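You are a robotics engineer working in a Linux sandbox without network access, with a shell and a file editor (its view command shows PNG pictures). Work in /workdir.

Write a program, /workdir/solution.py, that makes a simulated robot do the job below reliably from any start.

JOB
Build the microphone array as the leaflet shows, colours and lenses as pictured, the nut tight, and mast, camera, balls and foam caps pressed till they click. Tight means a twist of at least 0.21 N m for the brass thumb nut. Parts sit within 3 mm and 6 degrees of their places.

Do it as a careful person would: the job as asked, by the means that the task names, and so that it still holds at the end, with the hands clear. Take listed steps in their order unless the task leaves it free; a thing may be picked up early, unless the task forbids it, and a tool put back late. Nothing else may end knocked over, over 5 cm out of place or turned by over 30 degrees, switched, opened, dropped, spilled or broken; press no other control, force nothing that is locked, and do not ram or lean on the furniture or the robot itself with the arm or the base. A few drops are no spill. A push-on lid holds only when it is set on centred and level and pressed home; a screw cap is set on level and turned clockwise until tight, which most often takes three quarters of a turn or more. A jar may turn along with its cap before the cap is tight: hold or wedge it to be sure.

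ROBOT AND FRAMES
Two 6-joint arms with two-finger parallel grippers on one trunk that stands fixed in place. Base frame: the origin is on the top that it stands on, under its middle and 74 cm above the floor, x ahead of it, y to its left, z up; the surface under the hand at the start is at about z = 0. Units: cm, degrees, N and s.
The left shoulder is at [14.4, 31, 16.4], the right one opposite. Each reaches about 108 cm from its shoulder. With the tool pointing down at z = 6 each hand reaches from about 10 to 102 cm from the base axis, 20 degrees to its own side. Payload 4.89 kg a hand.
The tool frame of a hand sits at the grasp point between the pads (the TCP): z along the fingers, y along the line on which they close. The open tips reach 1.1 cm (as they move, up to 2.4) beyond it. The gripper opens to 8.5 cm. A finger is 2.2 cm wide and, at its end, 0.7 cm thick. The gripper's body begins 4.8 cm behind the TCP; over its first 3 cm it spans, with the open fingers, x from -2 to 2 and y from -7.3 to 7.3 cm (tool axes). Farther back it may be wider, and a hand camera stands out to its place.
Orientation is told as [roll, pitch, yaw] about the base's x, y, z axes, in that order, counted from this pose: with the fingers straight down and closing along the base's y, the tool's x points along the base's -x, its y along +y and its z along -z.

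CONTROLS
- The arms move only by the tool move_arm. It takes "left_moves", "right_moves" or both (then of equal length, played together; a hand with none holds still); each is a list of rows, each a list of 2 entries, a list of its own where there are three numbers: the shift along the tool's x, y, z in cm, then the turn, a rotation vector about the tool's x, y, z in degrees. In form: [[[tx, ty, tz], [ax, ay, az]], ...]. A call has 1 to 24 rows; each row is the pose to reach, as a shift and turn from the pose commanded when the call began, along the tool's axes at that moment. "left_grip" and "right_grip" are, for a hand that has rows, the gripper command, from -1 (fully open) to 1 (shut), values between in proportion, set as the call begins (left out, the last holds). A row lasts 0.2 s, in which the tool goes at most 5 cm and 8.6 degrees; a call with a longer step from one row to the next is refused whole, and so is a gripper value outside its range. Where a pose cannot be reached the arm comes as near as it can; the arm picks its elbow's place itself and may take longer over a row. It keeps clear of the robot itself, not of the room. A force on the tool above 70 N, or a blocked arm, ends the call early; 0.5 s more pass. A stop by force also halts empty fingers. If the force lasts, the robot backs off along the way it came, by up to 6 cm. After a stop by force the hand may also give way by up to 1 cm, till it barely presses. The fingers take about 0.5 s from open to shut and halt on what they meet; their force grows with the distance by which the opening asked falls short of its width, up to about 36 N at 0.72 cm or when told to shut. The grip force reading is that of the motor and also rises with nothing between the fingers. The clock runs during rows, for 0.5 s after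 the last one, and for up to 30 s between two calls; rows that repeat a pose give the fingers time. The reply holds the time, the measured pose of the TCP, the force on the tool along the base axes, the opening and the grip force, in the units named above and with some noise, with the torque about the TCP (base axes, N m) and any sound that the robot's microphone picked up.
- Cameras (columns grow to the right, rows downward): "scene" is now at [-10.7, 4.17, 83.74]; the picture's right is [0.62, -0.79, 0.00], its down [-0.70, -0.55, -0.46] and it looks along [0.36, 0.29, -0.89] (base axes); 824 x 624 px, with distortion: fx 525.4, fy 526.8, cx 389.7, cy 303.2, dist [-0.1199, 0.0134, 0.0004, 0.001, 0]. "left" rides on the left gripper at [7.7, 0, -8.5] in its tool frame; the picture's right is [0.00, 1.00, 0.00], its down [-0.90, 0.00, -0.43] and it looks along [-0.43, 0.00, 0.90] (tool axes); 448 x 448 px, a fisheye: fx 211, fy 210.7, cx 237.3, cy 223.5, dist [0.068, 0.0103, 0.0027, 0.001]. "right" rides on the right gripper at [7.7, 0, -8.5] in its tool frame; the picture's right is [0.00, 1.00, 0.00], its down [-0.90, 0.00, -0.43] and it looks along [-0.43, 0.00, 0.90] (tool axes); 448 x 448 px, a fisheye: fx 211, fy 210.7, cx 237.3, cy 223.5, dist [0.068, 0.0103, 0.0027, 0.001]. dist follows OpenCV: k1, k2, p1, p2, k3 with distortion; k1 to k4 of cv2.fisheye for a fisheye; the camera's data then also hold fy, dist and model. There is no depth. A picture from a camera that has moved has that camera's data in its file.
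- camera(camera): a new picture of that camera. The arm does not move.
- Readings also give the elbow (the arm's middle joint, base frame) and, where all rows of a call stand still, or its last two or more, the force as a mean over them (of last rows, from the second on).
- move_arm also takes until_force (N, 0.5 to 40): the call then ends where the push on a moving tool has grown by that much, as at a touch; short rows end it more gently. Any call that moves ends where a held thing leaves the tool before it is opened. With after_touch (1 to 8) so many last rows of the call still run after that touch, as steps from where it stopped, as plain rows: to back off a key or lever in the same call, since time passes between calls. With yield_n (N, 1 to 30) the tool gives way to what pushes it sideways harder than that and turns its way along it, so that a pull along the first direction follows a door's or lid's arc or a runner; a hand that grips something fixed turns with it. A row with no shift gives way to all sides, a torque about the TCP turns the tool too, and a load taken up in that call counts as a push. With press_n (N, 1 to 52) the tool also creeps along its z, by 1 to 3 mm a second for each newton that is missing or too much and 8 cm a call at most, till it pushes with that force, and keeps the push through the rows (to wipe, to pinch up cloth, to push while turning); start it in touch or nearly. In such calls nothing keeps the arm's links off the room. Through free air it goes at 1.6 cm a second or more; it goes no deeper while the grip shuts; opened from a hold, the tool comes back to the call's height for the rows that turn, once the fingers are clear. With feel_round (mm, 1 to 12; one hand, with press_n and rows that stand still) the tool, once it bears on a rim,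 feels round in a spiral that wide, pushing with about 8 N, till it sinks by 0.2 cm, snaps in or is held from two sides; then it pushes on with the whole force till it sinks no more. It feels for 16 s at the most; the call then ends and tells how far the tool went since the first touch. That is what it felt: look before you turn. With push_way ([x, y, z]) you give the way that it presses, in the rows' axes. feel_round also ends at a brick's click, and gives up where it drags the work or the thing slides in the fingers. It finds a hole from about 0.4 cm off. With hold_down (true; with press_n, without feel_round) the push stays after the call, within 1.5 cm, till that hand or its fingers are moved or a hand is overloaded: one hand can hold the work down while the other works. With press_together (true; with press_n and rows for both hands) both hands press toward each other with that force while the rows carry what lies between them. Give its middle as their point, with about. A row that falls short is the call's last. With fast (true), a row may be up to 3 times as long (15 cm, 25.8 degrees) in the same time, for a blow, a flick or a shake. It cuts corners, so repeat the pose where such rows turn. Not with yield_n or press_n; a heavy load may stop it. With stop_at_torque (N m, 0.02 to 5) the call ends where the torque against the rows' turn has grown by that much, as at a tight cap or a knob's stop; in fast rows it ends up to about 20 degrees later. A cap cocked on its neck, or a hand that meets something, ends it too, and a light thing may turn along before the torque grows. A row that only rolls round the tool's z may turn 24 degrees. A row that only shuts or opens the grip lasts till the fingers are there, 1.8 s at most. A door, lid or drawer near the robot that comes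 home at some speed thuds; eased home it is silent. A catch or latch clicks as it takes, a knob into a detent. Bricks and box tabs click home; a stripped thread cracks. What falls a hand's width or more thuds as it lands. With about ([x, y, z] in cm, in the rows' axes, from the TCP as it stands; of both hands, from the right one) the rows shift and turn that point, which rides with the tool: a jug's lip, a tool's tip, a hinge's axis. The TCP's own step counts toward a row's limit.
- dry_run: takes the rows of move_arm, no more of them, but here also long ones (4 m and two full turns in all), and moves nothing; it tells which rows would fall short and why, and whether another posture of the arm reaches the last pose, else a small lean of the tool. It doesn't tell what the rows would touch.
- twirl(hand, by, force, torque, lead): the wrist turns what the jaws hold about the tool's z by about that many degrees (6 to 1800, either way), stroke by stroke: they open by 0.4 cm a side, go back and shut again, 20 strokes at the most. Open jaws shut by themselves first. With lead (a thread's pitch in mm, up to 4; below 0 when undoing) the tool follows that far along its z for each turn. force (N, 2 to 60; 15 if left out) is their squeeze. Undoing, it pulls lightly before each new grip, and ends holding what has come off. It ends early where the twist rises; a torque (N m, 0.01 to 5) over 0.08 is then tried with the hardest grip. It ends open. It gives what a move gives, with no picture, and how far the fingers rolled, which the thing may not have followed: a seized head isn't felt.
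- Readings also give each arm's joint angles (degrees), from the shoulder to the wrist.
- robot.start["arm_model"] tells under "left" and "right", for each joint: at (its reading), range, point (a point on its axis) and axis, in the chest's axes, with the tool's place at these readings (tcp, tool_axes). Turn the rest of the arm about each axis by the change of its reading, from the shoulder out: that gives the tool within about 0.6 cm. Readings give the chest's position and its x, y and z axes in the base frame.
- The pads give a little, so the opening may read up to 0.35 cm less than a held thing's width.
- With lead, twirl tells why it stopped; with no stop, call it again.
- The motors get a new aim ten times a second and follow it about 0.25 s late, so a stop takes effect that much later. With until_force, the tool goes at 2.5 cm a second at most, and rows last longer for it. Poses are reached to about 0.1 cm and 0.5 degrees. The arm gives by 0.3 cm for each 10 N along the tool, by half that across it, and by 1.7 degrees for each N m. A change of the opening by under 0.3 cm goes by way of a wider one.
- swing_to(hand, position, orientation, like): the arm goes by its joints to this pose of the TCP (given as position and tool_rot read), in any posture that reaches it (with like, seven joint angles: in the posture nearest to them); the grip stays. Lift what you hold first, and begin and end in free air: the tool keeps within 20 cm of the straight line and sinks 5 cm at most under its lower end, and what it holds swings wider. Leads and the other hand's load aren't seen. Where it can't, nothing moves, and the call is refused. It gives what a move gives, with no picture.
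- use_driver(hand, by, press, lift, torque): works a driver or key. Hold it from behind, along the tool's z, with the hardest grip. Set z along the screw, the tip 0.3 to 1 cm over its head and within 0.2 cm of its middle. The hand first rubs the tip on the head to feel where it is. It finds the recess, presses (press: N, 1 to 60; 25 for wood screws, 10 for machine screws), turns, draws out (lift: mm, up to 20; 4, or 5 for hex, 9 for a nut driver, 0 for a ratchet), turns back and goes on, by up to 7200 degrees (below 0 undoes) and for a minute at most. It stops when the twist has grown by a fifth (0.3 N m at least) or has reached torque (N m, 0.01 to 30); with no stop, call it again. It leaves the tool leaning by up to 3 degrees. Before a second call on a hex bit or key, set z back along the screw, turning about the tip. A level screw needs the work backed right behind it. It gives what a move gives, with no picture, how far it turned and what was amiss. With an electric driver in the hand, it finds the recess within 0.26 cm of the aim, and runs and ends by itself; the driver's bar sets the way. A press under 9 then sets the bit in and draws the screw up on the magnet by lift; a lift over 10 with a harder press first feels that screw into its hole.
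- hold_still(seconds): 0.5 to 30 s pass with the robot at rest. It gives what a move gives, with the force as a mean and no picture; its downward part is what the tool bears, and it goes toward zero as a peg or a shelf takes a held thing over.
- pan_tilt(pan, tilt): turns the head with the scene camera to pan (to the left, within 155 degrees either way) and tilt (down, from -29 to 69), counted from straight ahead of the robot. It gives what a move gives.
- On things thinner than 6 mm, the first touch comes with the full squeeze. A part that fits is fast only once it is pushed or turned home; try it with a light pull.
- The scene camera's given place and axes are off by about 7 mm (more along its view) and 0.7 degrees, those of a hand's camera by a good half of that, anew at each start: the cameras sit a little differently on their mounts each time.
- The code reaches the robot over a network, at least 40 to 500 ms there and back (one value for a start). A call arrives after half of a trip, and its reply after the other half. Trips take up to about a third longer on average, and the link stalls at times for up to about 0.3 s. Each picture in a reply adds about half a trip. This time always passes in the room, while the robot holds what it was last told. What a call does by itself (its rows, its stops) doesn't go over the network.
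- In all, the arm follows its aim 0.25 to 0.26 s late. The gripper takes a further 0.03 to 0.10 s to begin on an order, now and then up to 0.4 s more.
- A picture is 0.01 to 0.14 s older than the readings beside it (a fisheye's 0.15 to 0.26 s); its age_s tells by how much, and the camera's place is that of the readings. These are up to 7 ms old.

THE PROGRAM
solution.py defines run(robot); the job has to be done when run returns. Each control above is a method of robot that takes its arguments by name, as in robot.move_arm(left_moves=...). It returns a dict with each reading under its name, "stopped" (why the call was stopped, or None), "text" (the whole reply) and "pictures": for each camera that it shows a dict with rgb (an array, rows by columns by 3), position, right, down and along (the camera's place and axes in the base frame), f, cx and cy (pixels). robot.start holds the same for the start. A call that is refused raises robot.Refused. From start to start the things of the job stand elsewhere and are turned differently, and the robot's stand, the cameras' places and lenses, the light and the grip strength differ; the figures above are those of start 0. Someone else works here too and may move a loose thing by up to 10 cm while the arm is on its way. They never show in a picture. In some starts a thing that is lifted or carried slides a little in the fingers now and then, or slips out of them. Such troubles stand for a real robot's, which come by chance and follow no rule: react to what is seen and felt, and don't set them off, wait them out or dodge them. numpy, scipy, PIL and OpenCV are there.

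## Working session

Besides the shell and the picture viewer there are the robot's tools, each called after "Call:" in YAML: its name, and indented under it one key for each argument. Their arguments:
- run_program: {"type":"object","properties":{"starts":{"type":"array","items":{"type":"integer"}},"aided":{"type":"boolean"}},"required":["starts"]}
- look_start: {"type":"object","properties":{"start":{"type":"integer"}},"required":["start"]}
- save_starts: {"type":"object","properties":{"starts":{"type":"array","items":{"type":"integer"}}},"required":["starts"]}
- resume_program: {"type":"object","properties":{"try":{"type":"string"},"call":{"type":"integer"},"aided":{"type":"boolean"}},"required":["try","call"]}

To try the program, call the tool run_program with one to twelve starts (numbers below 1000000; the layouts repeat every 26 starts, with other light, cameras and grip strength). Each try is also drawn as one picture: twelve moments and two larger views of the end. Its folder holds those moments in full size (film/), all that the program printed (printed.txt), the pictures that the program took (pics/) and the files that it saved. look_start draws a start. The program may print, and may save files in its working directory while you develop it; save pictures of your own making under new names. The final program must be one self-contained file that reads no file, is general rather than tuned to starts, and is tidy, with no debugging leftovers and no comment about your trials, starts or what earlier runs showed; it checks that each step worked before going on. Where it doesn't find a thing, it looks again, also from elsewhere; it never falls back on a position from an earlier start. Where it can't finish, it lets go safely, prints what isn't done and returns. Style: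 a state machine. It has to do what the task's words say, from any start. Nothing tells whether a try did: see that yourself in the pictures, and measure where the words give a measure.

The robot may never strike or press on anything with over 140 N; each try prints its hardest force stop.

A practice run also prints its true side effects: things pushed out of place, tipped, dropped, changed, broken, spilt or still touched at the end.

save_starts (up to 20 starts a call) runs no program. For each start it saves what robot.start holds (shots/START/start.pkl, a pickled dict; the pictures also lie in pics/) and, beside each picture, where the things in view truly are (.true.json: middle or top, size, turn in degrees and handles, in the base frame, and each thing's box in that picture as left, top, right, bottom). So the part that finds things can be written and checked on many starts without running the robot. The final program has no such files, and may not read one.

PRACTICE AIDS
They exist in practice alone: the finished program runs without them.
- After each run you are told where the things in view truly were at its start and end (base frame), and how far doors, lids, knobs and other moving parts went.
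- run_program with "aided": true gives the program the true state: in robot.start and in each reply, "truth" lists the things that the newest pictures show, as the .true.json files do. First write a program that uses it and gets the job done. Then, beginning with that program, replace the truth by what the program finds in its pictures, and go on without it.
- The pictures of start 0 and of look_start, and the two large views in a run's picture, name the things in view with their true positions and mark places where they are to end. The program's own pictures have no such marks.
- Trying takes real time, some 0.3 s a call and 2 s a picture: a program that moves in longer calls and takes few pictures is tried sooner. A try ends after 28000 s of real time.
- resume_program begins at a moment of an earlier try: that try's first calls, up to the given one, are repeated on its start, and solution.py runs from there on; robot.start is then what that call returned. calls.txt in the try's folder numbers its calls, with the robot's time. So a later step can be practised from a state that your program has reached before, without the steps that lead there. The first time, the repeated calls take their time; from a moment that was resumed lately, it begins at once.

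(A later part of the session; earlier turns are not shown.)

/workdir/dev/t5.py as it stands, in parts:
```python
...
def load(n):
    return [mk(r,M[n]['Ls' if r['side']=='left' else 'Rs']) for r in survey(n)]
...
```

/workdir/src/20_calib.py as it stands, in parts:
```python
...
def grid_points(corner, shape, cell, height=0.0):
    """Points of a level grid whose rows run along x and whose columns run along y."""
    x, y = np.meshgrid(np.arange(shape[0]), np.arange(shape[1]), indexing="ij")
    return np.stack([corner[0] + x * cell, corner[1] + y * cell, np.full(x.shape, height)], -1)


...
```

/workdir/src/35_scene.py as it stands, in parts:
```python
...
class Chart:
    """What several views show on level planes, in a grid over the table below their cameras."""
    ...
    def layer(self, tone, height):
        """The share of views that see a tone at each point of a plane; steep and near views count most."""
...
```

```bash
cd /workdir && grep -n "passed its limit" runs/032_start15/log.txt | cut -c1-260 | head -3; grep -n -B3 "passed its limit" runs/032_start15/log.txt | cut -c1-220 | head -8; ls runs/032_start6 runs/032_start6/film | head -40; cat src/10_vision.py
```

```text
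32:        c52 move {'left_moves': 15, 'left_grip': -1.0} t80.8 [69.72, 34.91, 29.83] [0.0, -1.6, -13.2] F [-2.7, 0.1, -0.8] w 8.53 0.0 M [-0.06, -0.12, 0.04] ['stops so far: 1, the hardest at 70 N', 'stopped in row 3 (left hand): the force on the tool passed 
33:   !!! Trouble('the left arm stopped short: stopped in row 3 (left hand): the force on the tool passed its limit at 70 N (the readings are from after the stop); the commanded pose is now the measured one')
29-        c47 hold {'seconds': 0.6} t72.1 [20.03, 76.03, 22.11] [0.0, 0.1, -40.1] F [-0.5, 0.5, 0.9] w 8.53 0.0 M [0.0, -0.01, 0.02] 
30-        c50 move {'left_moves': 3, 'left_grip': -1.0} t74.6 [20.09, 75.99, 29.51] [0.0, 0.2, -40.1] F [-1.1, -0.6, 0.9] w 8.53 0.2 M [-0.01, 0.01, -0.02] 
31-        c51 move {'left_moves': 16, 'left_grip': -1.0} t79.4 [68.45, 41.14, 29.87] [0.1, -0.3, -16.5] F [0.9, -0.5, 0.4] w 8.53 0.0 M [0.01, -0.01, 0.0] 
32:        c52 move {'left_moves': 15, 'left_grip': -1.0} t80.8 [69.72, 34.91, 29.83] [0.0, -1.6, -13.2] F [-2.7, 0.1, -0.8] w 8.53 0.0 M [-0.06, -0.12, 0.04] ['stops so far: 1, the hardest at 70 N', 'stopped in row 3 (l
33:   !!! Trouble('the left arm stopped short: stopped in row 3 (left hand): the force on the tool passed its limit at 70 N (the readings are from after the stop); the commanded pose is now the measured one')
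runs/032_start6:
calls.txt
film
film.png
log.txt
pics
printed.txt
solution.py
views.pkl

runs/032_start6/film:
00_0s.png
01_22s.png
02_45s.png
03_66s.png
04_94s.png
05_116s.png
06_147s.png
07_177s.png
08_223s.png
09_264s.png
10_327s.png
11_382s.png
# ---------------------------------------------------------------- poses

DOWN = np.diag([-1.0, 1.0, -1.0])
UP = np.array([0.0, 0.0, 1.0])


def turn(vector):
    """Rotation matrix of a rotation vector in degrees."""
    return Rotation.from_rotvec(vector, degrees=True).as_matrix()


def wrap(angle, period=360.0):
    return (angle + period / 2) % period - period / 2


def heading(angle):
    return np.array([np.cos(np.radians(angle)), np.sin(np.radians(angle)), 0.0])


def bearing(vector):
    return np.degrees(np.arctan2(vector[1], vector[0]))


def unit(vectors):
    return vectors / (np.linalg.norm(vectors, axis=-1, keepdims=True) + 1e-12)


class Pose:
    """A place in cm and a rotation matrix; a * b chains two poses."""

    def __init__(self, place=(0, 0, 0), axes=None):
        self.p = np.array(place, float)
        self.R = np.eye(3) if axes is None else np.array(axes, float)

    def __mul__(self, other):
        return Pose(self.p + self.R @ other.p, self.R @ other.R)

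    def inverse(self):
        return Pose(-self.R.T @ self.p, self.R.T)

    def apply(self, points):
        return np.asarray(points, float) @ self.R.T + self.p

    def shifted(self, shift):
        return Pose(self.p + shift, self.R)

    def nudged(self, change):
        """Shifted by change[:3] and turned about its own place by change[3:], in outer axes."""
        return Pose(self.p + change[:3], turn(change[3:]) @ self.R)

    def gap(self, other):
        """The change that nudges this pose onto the other."""
        return np.r_[other.p - self.p, Rotation.from_matrix(other.R @ self.R.T).as_rotvec(degrees=True)]

    @property
    def yaw(self):
        return np.degrees(np.arctan2(-self.R[0, 1], self.R[1, 1]))

    @property
    def tilt(self):
        return np.degrees(np.arccos(np.clip(self.R[2, 2], -1, 1)))


def standing(place, yaw=0.0):
    """Pose of an upright thing."""
    return Pose(place, turn([0, 0, yaw]))


def pointing_down(place, yaw=0.0, lean=0.0):
    """Pose of a tool with its fingers down; a positive lean, about the closing line, raises the camera's side."""
    return Pose(place, turn([0, 0, yaw]) @ turn([0, lean, 0]) @ DOWN)


def circle(radius, height, count=8, at=(0, 0)):
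    return np.array([radius * heading(angle) + [*at, height] for angle in np.arange(count) * 360 / count])


def lattice(xs, ys, zs):
    return np.array(list(itertools.product(xs, ys, zs)), float)


def around(corners, step):
    """Points at most a step apart along a closed polygon."""
    sides = zip(corners, np.roll(corners, -1, axis=0))
    return np.concatenate([np.linspace(a, b, 1 + int(np.linalg.norm(b - a) / step), endpoint=False) for a, b in sides])


# ---------------------------------------------------------------- solids


@dataclasses.dataclass
class Block:
    """Room that something takes up: a box, widened by a radius across its z axis."""

    pose: Pose
    half: tuple
    radius: float = 0.0

    def placed(self, pose):
        return Block(pose * self.pose, self.half, self.radius)


class Box:
    """A box between two heights, turned about the vertical."""

    def __init__(self, length, width, low, high, at=(0, 0), yaw=0.0):
        self.pose = standing((at[0], at[1], (low + high) / 2), yaw)
        self.half = np.array([length, width, high - low]) / 2
        self.blocks = [Block(self.pose, self.half)]

    def holds(self, points, margin=0.0):
        return (np.abs((points - self.pose.p) @ self.pose.R) < self.half + margin).all(-1)

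    def creases(self, spacing):
        points, tangents = [], []
        for axis in range(3):
            count = max(2, int(round(2 * self.half[axis] / spacing)))
            for signs in itertools.product((-1, 1), repeat=2):
                line = np.tile(np.insert(np.array(signs, float), axis, 0), (count, 1))
                line[:, axis] = (np.arange(count) + 0.5) / count * 1.8 - 0.9
                points.append(self.pose.apply(line * self.half))
                tangents.append(np.tile(self.pose.R[:, axis], (count, 1)))
        return np.concatenate(points), np.concatenate(tangents)

    def limbs(self, eye, spacing):
        return np.zeros((0, 3)), np.zeros((0, 3))


class RoundedBox(Box):
    """An unturned box whose edges are rounded, so that only its outline shows."""

    def __init__(self, length, width, low, high, rounding):
        super().__init__(length, width, low, high)
        self.rounding, self.core = rounding, self.half - rounding

    def holds(self, points, margin=0.0):
        beyond = np.maximum(np.abs(points - self.pose.p) - self.core, 0)
        return np.linalg.norm(beyond, axis=-1) < self.rounding + margin

    def creases(self, spacing):
        return np.zeros((0, 3)), np.zeros((0, 3))

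    def limbs(self, eye, spacing):
        points, tangents = super().creases(spacing)
        spine = np.clip(points - self.pose.p, -self.core, self.core)
        outward = np.sign(spine) * (1 - np.abs(tangents))
        normals = unit(np.cross(tangents, eye - points))
        normals *= np.sign((normals * outward).sum(1, keepdims=True))
        grazed = (normals * outward > -0.05).all(1)
        return (self.pose.p + spine + self.rounding * normals)[grazed], tangents[grazed]


class Lathe:
    """A solid of revolution from its (radius, height) corners, lowest first."""

    def __init__(self, corners, at=(0, 0)):
        self.radii, heights = np.array(corners, float).T
        self.heights = heights + 1e-4 * np.arange(len(heights))
        self.middle = np.array([at[0], at[1], 0.0])
        self.blocks = [
            Block(Pose([*at, (low + high) / 2]), (0, 0, (high - low) / 2), max(first, second))
            for (first, low), (second, high) in zip(corners, corners[1:])
            if high > low
        ]

    def holds(self, points, margin=0.0):
        x, y, z = np.moveaxis(points - self.middle, -1, 0)
        within = (z > self.heights[0] - margin) & (z < self.heights[-1] + margin)
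        return within & (np.hypot(x, y) < np.interp(z, self.heights, self.radii) + margin)

    def creases(self, spacing):
        points, tangents = [], []
        for radius, height in zip(self.radii, self.heights):
            count = max(10, int(round(2 * np.pi * radius / spacing)))
            angle = (np.arange(count) + 0.5) * 2 * np.pi / count
            points.append(np.c_[radius * np.cos(angle), radius * np.sin(angle), np.full(count, height)])
            tangents.append(np.c_[-np.sin(angle), np.cos(angle), np.zeros(count)])
        return np.concatenate(points) + self.middle, np.concatenate(tangents)

    def limbs(self, eye, spacing):
        x, y, z = eye - self.middle
        points, tangents = [np.zeros((0, 3))], [np.zeros((0, 3))]
        for r0, r1, h0, h1 in zip(self.radii, self.radii[1:], self.heights, self.heights[1:]):
            if h1 - h0 < 0.05:
                continue
            cosine = (r0 + (r1 - r0) / (h1 - h0) * (z - h0)) / (np.hypot(x, y) + 1e-9)
            if abs(cosine) >= 1:
                continue
            count = max(1, int(round((h1 - h0) / spacing)))
            for angle in np.arctan2(y, x) + np.array([-1, 1]) * np.arccos(cosine):
                low, high = (np.array([r * np.cos(angle), r * np.sin(angle), h]) for r, h in ((r0, h0), (r1, h1)))
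                points.append(low + np.outer((np.arange(count) + 0.5) / count, high - low))
                tangents.append(np.tile(unit(high - low), (count, 1)))
        return np.concatenate(points) + self.middle, np.concatenate(tangents)


class Sphere:
    def __init__(self, radius, height):
        self.radius, self.middle = radius, np.array([0.0, 0.0, height])
        self.blocks = [Block(Pose(self.middle), (0, 0, radius), radius)]

    def holds(self, points, margin=0.0):
        return np.linalg.norm(points - self.middle, axis=-1) < self.radius + margin

    def creases(self, spacing):
        return np.zeros((0, 3)), np.zeros((0, 3))

    def limbs(self, eye, spacing):
        way = eye - self.middle
        sine = self.radius / np.linalg.norm(way)
        first = unit(np.cross(way, [0.3, 0.5, 0.1]))
        second = np.cross(unit(way), first)
        angle = np.arange(0, 2 * np.pi, spacing / self.radius)[:, None]
        ring = np.cos(angle) * first + np.sin(angle) * second
        points = self.middle + self.radius * (sine * unit(way) + np.sqrt(1 - sine**2) * ring)
        return points, np.cross(unit(way), ring)


def rod(diameter, low, high, at=(0, 0)):
    return Lathe([(diameter / 2, low), (diameter / 2, high)], at)


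class Shape:
    """Solids less holes, with the edges that an eye can see of them."""

    def __init__(self, solids, holes=(), spacing=0.2):
        self.solids, self.holes, self.spacing = solids, holes, spacing
        self.blocks = [block for solid in solids for block in solid.blocks]
        lines = [piece.creases(spacing) for piece in (*solids, *holes)]
        points, tangents = (np.concatenate(part) for part in zip(*lines))
        outlines = [solid.limbs(eye, spacing)[0] for solid in solids for eye in 50 * np.eye(3)]
        self.hull = np.concatenate([points, *outlines])
        self.reach = np.linalg.norm(np.ptp(self.hull, axis=0))
        self.middle = (self.hull.min(0) + self.hull.max(0)) / 2
        first = unit(np.cross(tangents, [0.13, 0.29, 0.95]))
        second = np.cross(tangents, first)
        angle = np.linspace(0, 2 * np.pi, 24, endpoint=False)[:, None, None]
        filled = self.holds(points + 0.04 * (np.cos(angle) * first + np.sin(angle) * second)).mean(0)
        self.sharp = (filled > 0.1) & (filled < 0.9) & (np.abs(filled - 0.5) > 0.03)
        self.points, self.tangents = points, tangents

    def holds(self, points, margin=0.0):
        inside = np.zeros(points.shape[:-1], bool)
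        for solid in self.solids:
            inside |= solid.holds(points, margin)
        for hole in self.holes:
            inside &= ~hole.holds(points, -margin + 1e-3)
        return inside

    def hides(self, points, eye, margin=-0.02):
        """Whether the shape lies between each point and the eye."""
        steps = np.geomspace(0.06, self.reach, 36)[:, None, None]
        return self.holds(points + steps * unit(eye - points), margin).any(0)

    def edges(self, eye):
        lines = [(self.points[self.sharp], self.tangents[self.sharp])]
        lines += [solid.limbs(eye, self.spacing) for solid in self.solids]
        points, tangents = (np.concatenate(part) for part in zip(*lines))
        seen = ~self.hides(points, eye) & (np.abs((tangents * unit(eye - points)).sum(1)) < 0.97)
        return points[seen], tangents[seen]


# ---------------------------------------------------------------- the gripper and its camera

FULL_OPENING = 8.5
LENS = np.array([7.7, 0.0, -8.5])


def tip_reach(opening):
    """How far the fingertips stand beyond the TCP."""
    return np.sqrt(5.75**2 - (opening / 2 - 0.56) ** 2) - 3.3


def finger_blocks(opening):
    """Corners of convex blocks that enclose the fingers and their links, in the tool frame."""
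    inner, tip = opening / 2, tip_reach(opening)
    blocks = []
    for side in (-1, 1):
        for half, outline in (
            (1.1, [(inner, tip), (inner + 0.7, tip), (inner + 1.3, tip - 3.3), (inner, tip - 3.8)]),
            (1.4, [(inner, tip - 3.6), (inner + 1.3, tip - 3.2), (inner + 3.2, tip - 4.8), (inner + 3.2, tip - 5.6)]),
            (2.0, [(inner, tip - 4.2), (inner + 1.3, tip - 4.2), (0.6, -8.0), (2.0, -8.0)]),
            (1.4, [(inner + 2.0, tip - 5.0), (inner + 3.2, tip - 5.0), (7.0, -8.8), (5.0, -8.8)]),
        ):
            blocks.append(np.array([(x, side * y, z) for x in (-half, half) for y, z in outline]))
    return blocks


class View:
    """A picture of a hand camera, with the camera's pose corrected by its measured mounting."""

    def __init__(self, picture, mounting, tool, opening):
        self.picture, self.opening = picture, opening
        axes = np.stack([picture["right"], picture["down"], picture["along"]], 1)
        self.told = Pose(picture["position"], Rotation.from_matrix(axes).as_matrix())
        self.tool = tool
        self.focal = np.array([picture["f"], picture["fy"]])
        self.centre = np.array([picture["cx"], picture["cy"]])
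        self.bend = np.r_[1.0, picture["dist"]][::-1]
        self.rgb = cv2.GaussianBlur(np.asarray(picture["rgb"], np.float32), (0, 0), 0.7)
        self.remount(mounting)

    def remount(self, mounting):
        self.camera = self.told * Pose().nudged(mounting)
        self.eye = self.camera.p
        self.__dict__.pop("clear", None)

    def project(self, points):
        local = (np.asarray(points, float) - self.eye) @ self.camera.R
        off_axis = np.hypot(local[..., 0], local[..., 1]) + 1e-9
        angle = np.arctan2(off_axis, local[..., 2])
        scale = angle * np.polyval(self.bend, angle**2) / off_axis
        return local[..., :2] * scale[..., None] * self.focal + self.centre

    def rays(self, pixels):
        offset = (np.asarray(pixels, float) - self.centre) / self.focal
        bent = np.linalg.norm(offset, axis=-1, keepdims=True) + 1e-9
        angles = np.linspace(0, 1.6, 400)
        angle = np.interp(bent, angles * np.polyval(self.bend, angles**2), angles)
        return np.concatenate([offset / bent * np.sin(angle), np.cos(angle)], -1) @ self.camera.R.T

    def on_plane(self, pixels, height=0.0):
        rays = self.rays(pixels)
        return self.eye + rays * (height - self.eye[2]) / np.minimum(rays[..., 2:], -1e-3)

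    @staticmethod
    def sample(image, pixels):
        """Values of an image at a two-dimensional array of pixels; zero outside of it."""
        return cv2.remap(image, pixels.astype(np.float32), None, cv2.INTER_LINEAR)

    def clear(self):
        """One where the picture shows the room, zero on the gripper and outside the lens."""
        mask = np.zeros(self.rgb.shape[:2], np.uint8)
        cv2.circle(mask, tuple(int(c) for c in self.centre), int(1.12 * self.focal[0]), 1, -1)
        mask[int(self.project(self.tool.apply([2.0, 0, -5.2]))[1]) :] = 0
        for block in finger_blocks(self.opening):
            between = (block[:, None] + block[None]).reshape(-1, 3) / 2
            outline = cv2.convexHull(self.project(self.tool.apply(between)).round().astype(np.int32))
            cv2.fillConvexPoly(mask, outline, 0)
        return cv2.erode(mask, np.ones((5, 5), np.uint8), borderValue=0).astype(np.float32)

    def tones(self):
        return Tones(self)

    def sees(self, points):
        return self.sample(self.clear, self.project(points)[None])[0] > 0.9


def ramp(value, low, high):
    return np.clip((value - low) / (high - low), 0, 1).astype(np.float32)


class Tones:
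    """For each pixel, how much it looks like the table or like one of the parts' colours.

    Colours are counted from the table's own, which takes out the camera's cast and exposure.
    """

    def __init__(self, view):
        logs = np.log(view.rgb + 6)
        light = logs.mean(-1)
        warm, green = logs[..., 0] - logs[..., 2], logs[..., 1] - (logs[..., 0] + logs[..., 2]) / 2
        usable = view.clear > 0
        table = usable & (warm > 0.25) & (warm < 1.1) & (light > np.percentile(light[usable], 95) - 0.7)
        if table.sum() < 500:
            table = usable
        light, warm, green = (x - np.median(x[table]) for x in (light, warm, green))
        self.light = light
        self.wood = ramp(np.maximum(np.abs(warm - 0.03) / 0.27, np.abs(green) / 0.12), 1.2, 0.8) * ramp(light, -0.9, -0.7)
        self.grey = ramp(np.maximum(np.abs(warm + 0.52) / 0.25, np.abs(green + 0.09) / 0.11), 1.2, 0.8)
        self.pale = self.grey * ramp(light, -0.45, -0.2)
        self.dark = self.grey * ramp(light, -0.2, -0.4)
        self.black = self.grey * ramp(light, -0.7, -0.9)
        self.red = ramp(green, -0.14, -0.22) * ramp(warm, -0.15, 0.05)
        self.yellow = ramp(green, 0.09, 0.16) * ramp(warm, 0.12, 0.28)
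        self.green = ramp(green, 0.08, 0.2) * ramp(warm, 0.0, -0.15)
        self.blue = ramp(warm, -0.68, -0.85)


# ---------------------------------------------------------------- fitting shapes to pictures

SLIDE, SLIDE_TURN, ANY_WAY = (0, 1), (0, 1, 5), (0, 1, 2, 3, 4, 5)
PROBE_STEP = 0.5


class Probes:
    """Contrast across a shape's edges in one view, and how each edge moves with the shape."""

    def __init__(self, view, shape, pose, span, screens=()):
        points, tangents = shape.edges(pose.inverse().apply(view.eye))
        points, tangents = pose.apply(points), tangents @ pose.R.T
        seen = view.sees(points) if len(points) else np.zeros(0, bool)
        for screen, place in screens:
            seen &= ~screen.hides(place.inverse().apply(points), place.inverse().apply(view.eye), 0.08)
        self.points, tangents = points[seen], tangents[seen]
        self.offsets = np.arange(-span, span + 0.01, PROBE_STEP)
        self.pixels = view.project(self.points)
        along = unit(view.project(self.points + 0.01 * tangents) - self.pixels)
        self.normals = along[:, ::-1] * [1, -1]
        moved = view.project(self.points + 0.01 * np.eye(3)[:, None]) - self.pixels
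        by_shift = (moved * self.normals).sum(-1).T / 0.01
        self.rates = np.c_[by_shift, np.radians(np.cross(self.points - pose.p, by_shift))]
        self.contrast = np.zeros((0, len(self.offsets)))
        if len(self.points):
            stations = np.arange(-span - PROBE_STEP, span + PROBE_STEP + 0.01, PROBE_STEP)
            line = self.pixels[:, None] + stations[:, None] * self.normals[:, None]
            colour = np.sqrt(sum(view.sample(view.rgb, line + s * along[:, None]) for s in (-1, 0, 1)) / 3 + 60)
            self.contrast = np.linalg.norm(colour[:, 2:] - colour[:, :-2], axis=-1) / (2 * PROBE_STEP)
            self.contrast *= view.sample(view.clear, line[:, 1:-1]) > 0.5

    def peaks(self):
        """Offset in pixels and strength of the edge nearest to each probe's middle."""
        level = self.contrast
        crest = (level[:, 1:-1] >= level[:, :-2]) & (level[:, 1:-1] > level[:, 2:])
        merit = crest * level[:, 1:-1] * np.exp(-((self.offsets[1:-1] / self.offsets[-1] * 1.5) ** 2))
        rows, best = np.arange(len(level)), merit.argmax(1) + 1
        before, top, after = (level[rows, best + step] for step in (-1, 0, 1))
        fine = np.clip(0.5 * (after - before) / np.maximum(2 * top - before - after, 1e-6), -0.5, 0.5)
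        return self.offsets[best] + fine * PROBE_STEP, top * (merit.max(1) > 0)


@dataclasses.dataclass
class Fit:
    pose: Pose
    support: float
    count: int


def fit_shape(views, shape, pose, free, search=0.6, swing=0.0, screens=(), basis=None):
    """Move a shape until its edges lie on those in the views.

    free lists the shifts (0 to 2) and turns (3 to 5) that may change, counted along basis.
    The first search covers that many cm and degrees. support is the share of edges that were met.
    """
    ways = np.kron(np.eye(2), np.eye(3) if basis is None else basis)[:, list(free)]
    if search:
        nearest = min(np.linalg.norm(view.eye - pose.p) for view in views)
        span = np.ceil(min(30, 240 * (1.5 * search + np.radians(swing) * shape.reach / 2) / nearest))
        probes = [Probes(view, shape, pose, span, screens) for view in views]
        contrast = np.concatenate([probe.contrast for probe in probes])
        if len(contrast) < 8:
            return Fit(pose, 0.0, 0)
        contrast = ndimage.gaussian_filter1d(np.tanh(contrast / 0.8), 1.0, axis=1)
        rates = np.concatenate([probe.rates for probe in probes]) @ ways
        limits = [search if index < 3 else swing for index in free]
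        levels = max(3, min(25, int(6000 ** (1 / max(1, np.count_nonzero(limits))))) | 1)
        grid = np.array(list(itertools.product(*(np.linspace(-1, 1, levels) * l if l else [0] for l in limits))))
        pick = np.arange(0, len(rates), 1 + len(rates) // 500)
        column = np.clip(np.rint((grid @ rates[pick].T + span) / PROBE_STEP), 0, contrast.shape[1] - 1).astype(int)
        pose = pose.nudged(ways @ grid[contrast[pick, column].sum(1).argmax()])
    support, count = 0.0, 0
    for span, scatter in ((3.5, 1.5), (2.5, 0.9), (2.0, 0.7), (2.0, 0.7)):
        probes = [Probes(view, shape, pose, span, screens) for view in views]
        count = sum(len(probe.points) for probe in probes)
        if count < 8:
            return Fit(pose, 0.0, count)
        offsets, strength = (np.concatenate(part) for part in zip(*(p.peaks() for p in probes if len(p.points))))
        rates = np.concatenate([probe.rates for probe in probes]) @ ways
        stiffness = np.diag([4.0 if index < 3 else 0.02 for index in free])
        change = np.zeros(len(free))
        for _ in range(5):
            miss = offsets - rates @ change
            weight = np.tanh(strength / 0.6) ** 2 / (1 + (miss / scatter) ** 2) ** 2
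            change = np.linalg.solve((rates.T * weight) @ rates + stiffness, (rates.T * weight) @ offsets)
        pose = pose.nudged(ways @ change)
        support = float(np.mean((strength > 0.15) & (np.abs(miss) < 1.0)))
    return Fit(pose, support, count)
```

View /workdir/runs/032_start6/film.png

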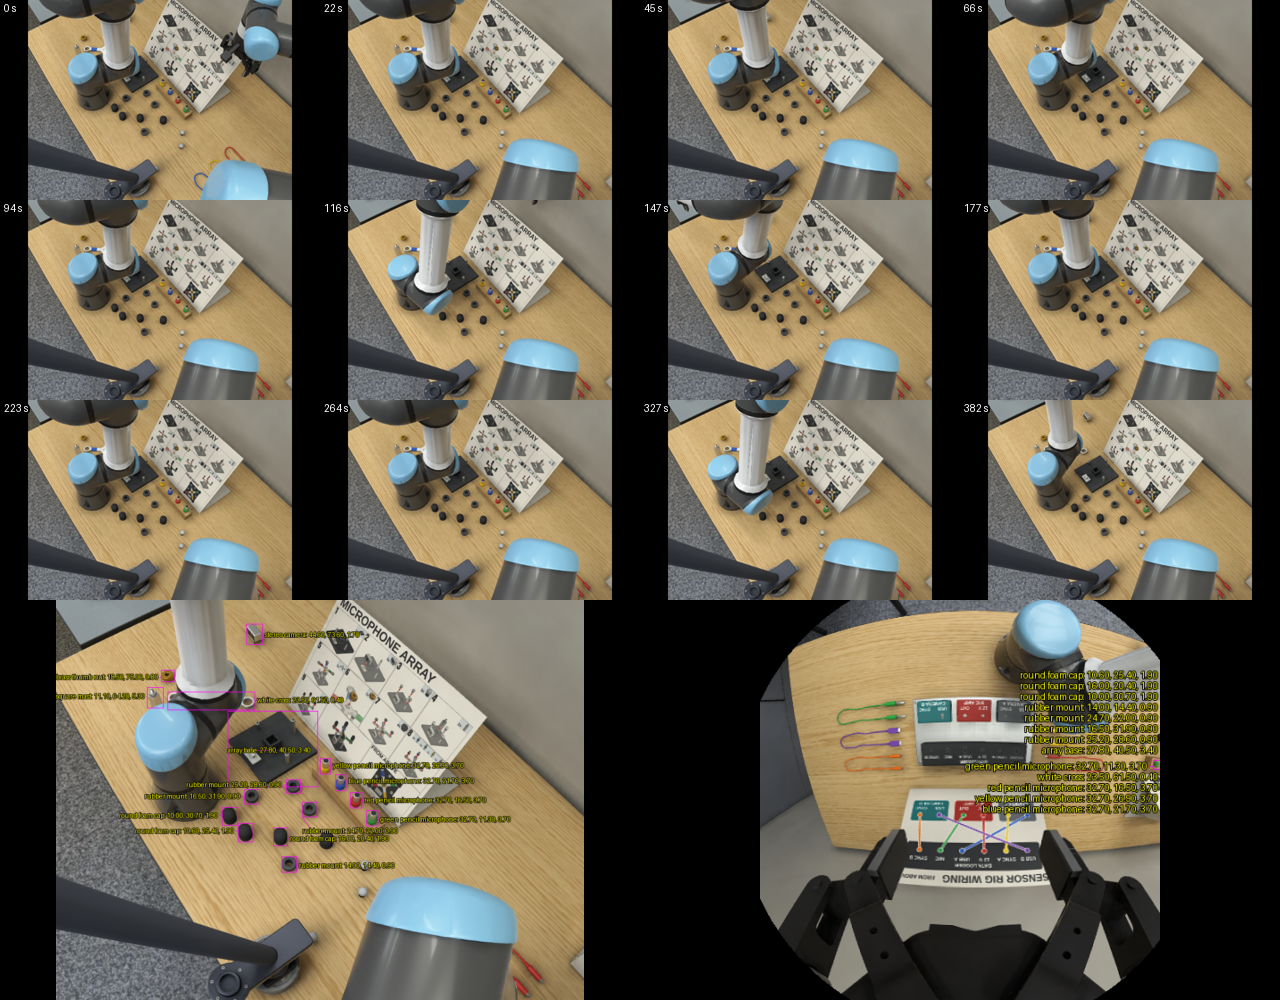

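```bash
cd /workdir && cat dev/use.py dev/t9.py dev/t16.py dev/sim.py dev/t17.py dev/t19.py dev/ed.py | cut -c1-260; ls runs | tr '\n' ' '
```

```text
import sys,glob,pickle,json,time
sys.path.insert(0,'/workdir')
for f in sorted(glob.glob('/workdir/src/*.py')): exec(compile(open(f).read(),f,'exec'))
from dev.show import mont
np.set_printoptions(precision=2,suppress=True,linewidth=200)
def oldviews(run,idx,mount=np.zeros(6)):
    log=pickle.load(open(glob.glob(f'/workdir/runs/{run:03d}_*/log.pkl')[0],'rb'))
    if idx is None: idx=range(len(log))
    return [View(log[i][2],mount,Pose(*log[i][3]),log[i][4]) for i in idx]
def overlay(v,items,centre=None,r=45,size=448,g=0.7,flip=False,screens=()):
    if centre is None:
        sh,po=items[0]; centre=po.apply((sh.hull.min(0)+sh.hull.max(0))/2)
    c=v.project(centre); k=size/(2*r)
    M=np.array([[k,0,size/2-k*c[0]],[0,k,size/2-k*c[1]]])
    im=cv2.warpAffine(np.ascontiguousarray(v.picture['rgb']),M,(size,size),flags=cv2.INTER_CUBIC)
    im=(255*(im/255.)**g).astype(np.uint8)
    for sh,po in items:
        pr=Probes(v,sh,po,2,screens)
        for u in pr.pixels@M[:,:2].T+M[:,2]: cv2.circle(im,(int(u[0]*4),int(u[1]*4)),5,(255,0,0),-1,cv2.LINE_AA,2)
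    return im[::-1,::-1] if flip else im
def views(run):
    out=[]
    with open(glob.glob(f'/workdir/runs/{run:03d}_*/views.pkl' if isinstance(run,int) else f'/workdir/runs/{run[0]:03d}_start{run[1]}/views.pkl')[0],'rb') as f:
        while True:
            try: r=pickle.load(f)
            except EOFError: break
            out.append(r)
    return out
def mk(r,mount=None):
    p=dict(r['pic']); p['rgb']=cv2.imdecode(p['rgb'],1)
    v=View(p,r['mount'] if mount is None else mount,Pose(*r['tool']),r['opening']); v.rec=r; return v
def raw(r,n=None,size=448):
    im=cv2.imdecode(r['pic']['rgb'],1)
    if size!=448: im=cv2.resize(im,(size,size),interpolation=cv2.INTER_AREA)
    if n is not None: cv2.putText(im,str(n),(2,16),0,0.55,(255,255,0),2)
    return im
def sheet(run,idx=None,n=6,size=300,g=0.75):
    V=views(run); idx=range(len(V)) if idx is None else idx
    mont([raw(V[i],i,size) for i in idx if i<len(V)],n,g=g)
def survey(n):
    run=16 if n in (0,1,8,11) else 20 if n<15 else 21
    V=views((run,n)); return V[:22] if run==16 else V
def parts(r): return [Part(KIT[k],Pose(p,R),s) for k,p,R,s in r['parts']]
def cur(r):
    p=parts(r)[r['part']]
    if r['hold']: p.pose=Pose(*r['tool'])*Pose(*r['hold'])
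    return p
def zoom(run,idx,r=60,size=320,n=5,dots=True,g=0.7):
    V=views(run); ims=[]
    for i in idx:
        v=mk(V[i]); p=cur(V[i]); im=overlay(v,[(p.kind.shape,p.pose)] if dots else [],p.middle,r=r,size=size,g=g).copy()
        cv2.putText(im,f"{i} {V[i]['state']}",(2,16),0,0.55,(0,255,255),2); ims.append(im)
    mont(ims,n)
from dev.t5 import *
import multiprocessing as mp
NM={'array base':'base','white cross':'cross','square mast':'mast','brass thumb nut':'nut','stereo camera':'camera','marker ball':'ball','rubber mount':'mount','round foam cap':'cap',**{c+' pencil microphone':c+' microphone' for c in RINGS}}
def job(n):
    V=load(n); T=truths(n); t=time.time(); out=[]
    sc=Scene([column((6,42),7.5,3),column((6,42),6.3,22.5),column((6,-42),6.3,22.5),column((0,0),5,80)])
    vs=V[1:7]+V[15:22]+[V[11]]
    sc.find_leaflet(vs); sc.review(vs); sc.chart_table(vs+V[7:15])
    msg=[]
    for p in sc.parts:
        m=min(T,key=lambda t:np.hypot(*(t['centre'][:2]-p.pose.p[:2]))); d=p.pose.p[:2]-m['centre'][:2]
        if np.hypot(*d)>0.7 or NM[m['name']]!=p.kind.name: msg.append((p.kind.name,p.pose.p[:2].round(),NM[m['name']] if np.hypot(*d)<2 else ''))
    miss=[t['name'] for t in T if not any(np.hypot(*(t['centre'][:2]-p.pose.p[:2]))<0.7 and NM[t['name']]==p.kind.name for p in sc.parts)]
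    S,r=sc.free_table; ok=(S[:,0]>35)&(S[:,1]<20)&(S[:,1]>-30)
    print(n,'%.1fs'%(time.time()-t),len(sc.leaflet),'lack',[k.name for k in sc.lacking()],'miss',miss,msg,S[ok][r[ok].argmax()][:2],r[ok].max().round(1),flush=True)
    return sc
if __name__=='__main__':
    cv2.setNumThreads(1)
    res=mp.Pool(2).map(job,range(26))
    pickle.dump([([(p.kind.name,p.pose.p,p.pose.R) for p in s.parts],[(b.pose.p,b.pose.R,b.half,b.radius) for b in s.leaflet],s.free_table) for s in res],open('dev/scenes.pkl','wb'))
from dev.t5 import *
import multiprocessing as mp
S=pickle.load(open('dev/scenes.pkl','rb'))
def job(n):
    V=load(n); sc=Scene([]); sc.chart_table(V[1:22]); a=sc.free_table
    sc.parts=[Part(KIT[k],Pose(p,R)) for k,p,R in S[n][0]]; sc.chart_table(V[1:22])
    return sc.free_table,a
if __name__=='__main__':
    cv2.setNumThreads(1)
    res=mp.Pool(2).map(job,range(26))
    pickle.dump([(*s[:2],*r) for s,r in zip(S,res)],open('dev/scenes.pkl','wb'))
from dev.use import *
import dev.use as U, io, contextlib
S=pickle.load(open('dev/scenes.pkl','rb'))
class Robot:
    class Refused(Exception): pass
    def __init__(s):
        s.P={'left':pointing_down([39.9,51,33.8]),'right':pointing_down([38.4,6,31.7])}; s.w={'left':8.5,'right':8.5}; s.n=0; s.rows=0; s.log=[]
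        s.start={**s.rep(),'arm_model':{'left':{'point':[[6,42,0]]},'right':{'point':[[6,-42,0]]}},'chest position':[0,0,16.4]}
    def rep(s,text='',stopped=None):
        r={'text':text,'stopped':stopped}; s.n+=1
        for h,P in s.P.items():
            r[h+'_position']=P.p.copy(); r[h+'_tool_rot']=Rotation.from_matrix(P.R@DOWN).as_euler('xyz',degrees=True); r[h+'_grip_width']=s.w[h]; r[h+'_contact_force']=[0,0,0]; r[h+'_moment']=[0,0,0]; r[h+'_finger_force']=30
        return r
    def move_arm(s,**k):
        h='left' if 'left_moves' in k else 'right'; rows=np.array(k[h+'_moves']); s.rows+=len(rows)
        d=np.diff(np.r_[np.zeros((1,2,3)),rows],axis=0); assert len(rows)<=24 and np.linalg.norm(d[:,0],axis=1).max()<5 and np.linalg.norm(d[:,1],axis=1).max()<8.6,d
        s.P[h]=s.P[h]*Pose().nudged(rows[-1].ravel())
        if h+'_grip' in k: s.w[h]=s.b.grip.width if k[h+'_grip']>0.99 else (1-k[h+'_grip'])*4.25
        if 'until_force' in k and s.b.hold is not None:
            z=(s.P[h]*s.b.hold).p[2]-s.b.seat.p[2]
            if z<0: s.P[h]=s.P[h].shifted(-z*UP); return s.rep('heard: snap','touch')
        return s.rep()
    def dry_run(s,**k): s.n+=1; return {'text':'every row'}
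    def hold_still(s,**k): return s.rep()
    def twirl(s,**k): return {**s.rep('','torque asked'),'fingers rolled':2160}
U.fit_shape=lambda v,sh,pose,*a,**k: Fit(pose,1,100)
U.tone_share=lambda *a,**k:1.0
U.face_forward=lambda v,p:p
U.calibrate=lambda v,m:(m,0.01)
class FV:
    eye=np.array([0,0,30.])
    def remount(s,m): pass
U.Arm.look=lambda s:FV()
def job(n,verbose=False,edit=None):
    r=Robot(); b=r.b=Builder(r); sc=b.scene; t=time.time(); out=[]
    def leaf(v): sc.leaflet=[Block(Pose(p,R),h,rr) for p,R,h,rr in S[n][1]]; return True
    def chart(v): sc.free_table=S[n][2 if sc.parts else 3]
    def review(v,*a,**k):
        if not sc.parts:
            sc.parts=[Part(KIT[k],Pose(p,R)) for k,p,R in S[n][0]]; sc.place_rack()
            if edit: edit(sc)
    sc.find_leaflet,sc.chart_table,sc.review=leaf,chart,review
    tk=b.take
    def take():
        lean=round(180-b.grip.tool.tilt)
        if lean or b.relay or b.grip.cost>2.5: out.append('%s%s l%d c%.1f%s'%(b.step.name[:5],b.arm.side[0].upper(),lean,b.grip.cost,' RELAY'*b.relay))
        return tk()
    b.take=take
    sd=b.set_down
    def set_down():
        if b.relay: out.append('set %s'%b.seat.p[:2].round())
        return sd()
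    b.set_down=set_down
    f=io.StringIO()
    with contextlib.redirect_stdout(f): b.run()
    print(n,'%.0fs'%(time.time()-t),r.n,'calls',r.rows,'rows',b.station.p[:2].round(),'edge',round(sc.aside[0].pose.p[1]+40),' | '.join(out),f.getvalue()[:300].replace('\n','; '),flush=True)
if __name__=='__main__':
    import multiprocessing as mp
    mp.Pool(2).map(job,[int(a) for a in sys.argv[1:]] or range(26),1)
from dev.sim import *
import dev.sim as SIM
class Stop(Exception): pass
def stop_at(n,state,step):
    keep={}
    f=getattr(Builder,state)
    def g(self):
        if self.steps and self.step.name==step: keep['b']=self; raise Stop
        return f(self)
    g.__name__=state
    setattr(Builder,state,g)
    try: job(n)
    except Stop: pass
    setattr(Builder,state,f)
    return keep['b']
if __name__=='__main__':
  for n in (6,13,15,25):
    b=stop_at(n,'carry','base'); arm=b.arm; su=b.surroundings(arm); load=b.load(arm)
    print(n,arm.side,'tool',arm.pose.p,round(arm.pose.yaw),'base',(arm.pose*b.hold).p,round((arm.pose*b.hold).yaw),'leaf',b.scene.leaflet[0].pose.p,'station',b.station.p)
    pl=b.placings(b.hold,b.grip.width,False); print('  placings',len(pl))
    def parts_gap(tool):
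        po=arm.posture(tool); pts,r=hand_balls(round(arm.opening,1))
        return np.array([su.for_hand.gaps(tool.apply(pts),r).min(),su.for_links.gaps(po.balls(),LINK_RADIUS).min(),su.for_load.gaps(tool.apply(load)).min()]).round(1)
    print('  up',[parts_gap(arm.pose.shifted(h*UP)) for h in (0,4,8,12,16,20,24,28)])
    if pl:
        g=b.over(pl[0][1],2); print('  goal',[parts_gap(g.shifted(h*UP)) for h in (0,4,8,12,16,20,24,28)])
from dev.use import *
TN={'base':'array base','cross':'white cross','camera':'stereo camera','mast':'square mast','nut':'brass thumb nut','ball':'marker ball','mount':'rubber mount','cap':'round foam cap',**{c+' microphone':c+' pencil microphone' for c in RINGS}}
def tr(r,name,near):
    T=[t for t in r['truth'] or [] if t['name']==TN[name]]
    if not T: return None
    t=min(T,key=lambda t:np.linalg.norm(t['centre']-near)); return np.array(t['centre']) if np.linalg.norm(t['centre']-near)<1.5 else None
if __name__=='__main__':
  for run in ((30,0),(31,11),(31,1)):
    V=views(run); print(run, V[-1]['mount'])
    for i,r in enumerate(V):
        if r['state']!='aim' or r['step'] in('camera','ball','mast','cross','nut'): continue
        v=mk(r); P=parts(r); held=cur(r); g=[p for p in P if p.kind.name=='cross'][0]
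        scr=[(p.kind.shape,p.pose) for p in P if p.state=='fitted' and p is not g]+[(held.kind.shape,held.pose)]
        ring=min(RINGS.values(),key=lambda a:np.linalg.norm((g.pose.apply([*a,0])-held.pose.p)[:2]))
        tp=tr(r,held.kind.name,held.middle)
        ms=[t['centre'] for q in V[i:] for t in q['truth'] or [] if t['name']=='rubber mount' and abs(t['centre'][2]-10.6)<0.06 and np.linalg.norm((t['centre']-held.pose.p)[:2])<1]
        if tp is None or not ms: continue
        want=np.mean(ms,0)-tp; B=standing((0,0,0),v.tool.yaw+180).R; out=''
        for free in (SLIDE_TURN,(0,1,2,5),ANY_WAY):
            f=fit_shape([v],CROSS,g.pose,free,0.4 if free is SLIDE_TURN else 0,3,scr)
            if free is SLIDE_TURN: g.pose=f.pose
            s=f.pose.apply([*ring,0]); e=(s-held.pose.p-want)@B
            out+=' | %5.2f %5.2f z%5.2f t%.1f s%.2f'%(e[0],e[1],s[2]-9.7,f.pose.tilt,f.support)
        print('%3d %-5s yaw%4d'%(i,r['step'][:5],v.tool.yaw),'hid',((tp-held.middle)@B).round(2),out)
def sub(f,a,b,n=1):
    f='/workdir/src/'+f if '/' not in f else f
    s=open(f).read(); assert s.count(a)>=1,(f,a); open(f,'w').write(s.replace(a,b,n))
002_start1 004_start0 005_start0 006_start0 007_start0 008_start0 009_start0 010_start0 011_start0 012_start0 013_start0 014_start0 015_start0 016_start0 016_start1 016_start11 016_start8 017_start11 017_start8 018_start11 019_start11 020_start10 020_start12 020_start13 020_start14 020_start2 020_start3 020_start4 020_start5 020_start6 020_start7 020_start9 021_start15 021_start16 021_start17 021_start18 021_start19 021_start20 021_start21 021_start22 021_start23 021_start24 021_start25 022_start11 023_start0 024_start0 025_start0 026_start0 027_start0 028_start0 029_start0 030_start0 031_start1 031_start11 032_start12 032_start15 032_start2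 032_start3 032_start5 032_start6 
```

```bash
cd /workdir && cat dev/t5.py | cut -c1-240; cat > dev/t30.py <<'E'
from dev.t5 import *
for n in range(26):
    V=load(n); ch=Chart(V[1:22],0.5); w=ch.layer('wood',0)>0.5
    P=grid_points(ch.corner,ch.size,ch.cell)
    out=[]
    for y in (-20,-5,5,70,80,90):
        j=np.argmin(abs(P[0,:,1]-y)); col=w[:,j]; xs=P[:,j,0][col]
        out.append((xs.min().round(),xs.max().round(1)) if len(xs) else None)
    i=np.argmin(abs(P[:,0,0]-30)); ys=P[i,:,1][w[i]]
    print(n,[tuple(map(float,o)) if o else o for o in out],ys.max())
E
OMP_NUM_THREADS=1 python3 -m dev.t30
```

```text
from dev.use import *
M=pickle.load(open('dev/mounts.pkl','rb'))
def truths(n):
    out=[]
    for r in survey(n):
        for t in r['truth'] or []:
            if not any(o['name']==t['name'] and np.hypot(*(np.array(o['centre'])-t['centre'])[:2])<0.5 for o in out): out.append(t)
    return out
def load(n):
    return [mk(r,M[n]['Ls' if r['side']=='left' else 'Rs']) for r in survey(n)]
if __name__=='__main__':
    import collections
    for n in (0,7):
        print(collections.Counter(t['name'] for t in truths(n)))
    print([t for t in truths(0) if t['name'].split()[-1] not in ('mount','cap','microphone')])
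    ims=[]
    for n in (0,2,3,5,8,11,13,19):
        V=load(n); T=truths(n); seen=set()
        for t in T:
            k=t['name'].split()[-1]
            if k in seen or k not in ('base','cross','mount','cap','ball','mast','nut','camera','microphone'): continue
            seen.add(k)
        for k in ('mount','cap','ball','mast','nut','camera','microphone'):
            ts=[t for t in T if t['name'].endswith(k)]
            if not ts: ims+= [np.zeros((128,128,3),np.uint8)]*2; continue
            c=np.array(ts[0]['centre']); vs=sorted([v for v in V if v.sees(c[None])[0]],key=lambda v:np.linalg.norm(v.eye-c))[:3:2]
            for v in (vs*2)[:2]: ims.append(overlay(v,[],c,r=24,size=128,g=0.8))
    mont(ims,14)
0 [(6.0, 73.6), (1.0, 73.6), (-7.0, 73.6), (-7.0, 60.1), (-7.0, 60.1), (-8.0, 60.1)] 99.86880615541824
1 [(4.0, 73.4), (0.0, 73.9), (-7.0, 73.4), (-8.0, 60.9), (-8.0, 60.9), (-8.0, 60.9)] 99.59865467123245
2 [(7.0, 73.5), (-0.0, 73.5), (-8.0, 73.5), (-8.0, 60.5), (-8.0, 60.5), (-8.0, 60.5)] 99.48377887447958
3 [(7.0, 73.2), (-0.0, 73.7), (-8.0, 73.7), (-7.0, 60.7), (-8.0, 60.7), (-8.0, 60.7)] 99.48558190499968
4 [(5.0, 73.6), (1.0, 73.6), (-7.0, 73.6), (-7.0, 60.6), (-7.0, 60.6), (-8.0, 60.6)] 99.36556872534528
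5 [(5.0, 73.5), (-0.0, 74.0), (-8.0, 74.0), (-8.0, 60.0), (-8.0, 60.0), (-8.0, 60.0)] 99.84779950416106
6 [(7.0, 73.6), (1.0, 73.6), (-7.0, 73.6), (-7.0, 60.6), (-7.0, 60.6), (-8.0, 60.6)] 99.69791140561749
7 [(7.0, 73.7), (1.0, 73.7), (-7.0, 73.7), (-7.0, 60.2), (-8.0, 60.2), (-8.0, 60.2)] 99.69619432006874
8 [(6.0, 73.7), (0.0, 73.7), (-7.0, 73.7), (-7.0, 41.7), (-8.0, 60.7), (-8.0, 60.7)] 99.75821251617145
9 [(8.0, 73.8), (1.0, 73.8), (-7.0, 73.8), (-8.0, 61.3), (-8.0, 61.3), (-8.0, 61.3)] 99.96692906290619
10 [(4.0, 73.3), (1.0, 73.3), (-7.0, 73.3), (-7.0, 45.3), (-8.0, 60.3), (-8.0, 60.3)] 99.6018707603551
11 [(6.0, 73.6), (0.0, 73.6), (-7.0, 73.6), (-7.0, 61.1), (-7.0, 61.1), (-8.0, 61.1)] 99.774551383141
12 [(7.0, 73.4), (0.0, 73.4), (-7.0, 73.9), (-8.0, 60.4), (-8.0, 60.4), (-8.0, 60.4)] 99.82745097362357
13 [(6.0, 73.8), (1.0, 73.8), (-7.0, 73.8), (-7.0, 60.3), (-7.0, 60.3), (-8.0, 60.3)] 99.70282294866416
14 [(6.0, 73.3), (0.0, 73.8), (-8.0, 73.8), (-7.0, 61.3), (-8.0, 61.3), (-8.0, 61.3)] 99.89936537491268
15 [(7.0, 73.6), (1.0, 74.1), (-7.0, 73.6), (-7.0, 60.6), (-7.0, 60.6), (-7.0, 60.6)] 99.65969177716038
16 [(4.0, 73.5), (-0.0, 73.5), (-8.0, 73.5), (-8.0, 60.0), (-8.0, 60.0), (-8.0, 60.0)] 99.39992708180773
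17 [(6.0, 73.7), (1.0, 73.7), (-7.0, 73.7), (-7.0, 48.2), (-8.0, 60.7), (-8.0, 60.7)] 99.43402505801787
18 [(6.0, 73.6), (0.0, 73.6), (-7.0, 73.6), (-7.0, 59.6), (-7.0, 60.1), (-8.0, 60.1)] 99.83169867824338
19 [(7.0, 73.4), (1.0, 73.9), (-8.0, 73.9), (-8.0, 60.9), (-8.0, 60.9), (-8.0, 60.9)] 99.49191997783998
20 [(8.0, 73.8), (0.0, 73.8), (-7.0, 73.3), (-7.0, 39.8), (-8.0, 59.8), (-8.0, 59.8)] 99.88995966083232
21 [(7.0, 73.8), (1.0, 73.8), (-7.0, 73.8), (-8.0, 59.8), (-8.0, 59.8), (-8.0, 59.8)] 99.57853404912677
22 [(5.0, 73.4), (1.0, 73.4), (-7.0, 73.4), (-8.0, 59.9), (-8.0, 59.9), (-8.0, 59.9)] 99.41320777216467
23 [(5.0, 73.3), (0.0, 73.3), (-7.0, 73.8), (-8.0, 60.3), (-8.0, 60.3), (-8.0, 60.3)] 99.46287824739258
24 [(7.0, 73.8), (-1.0, 73.8), (-7.0, 73.8), (-7.0, 53.8), (-7.0, 60.8), (-8.0, 60.8)] 99.76279630283891
25 [(7.0, 73.5), (1.0, 73.5), (-7.0, 73.5), (-7.0, 60.0), (-7.0, 60.0), (-7.0, 60.0)] 104.68634200359462
```

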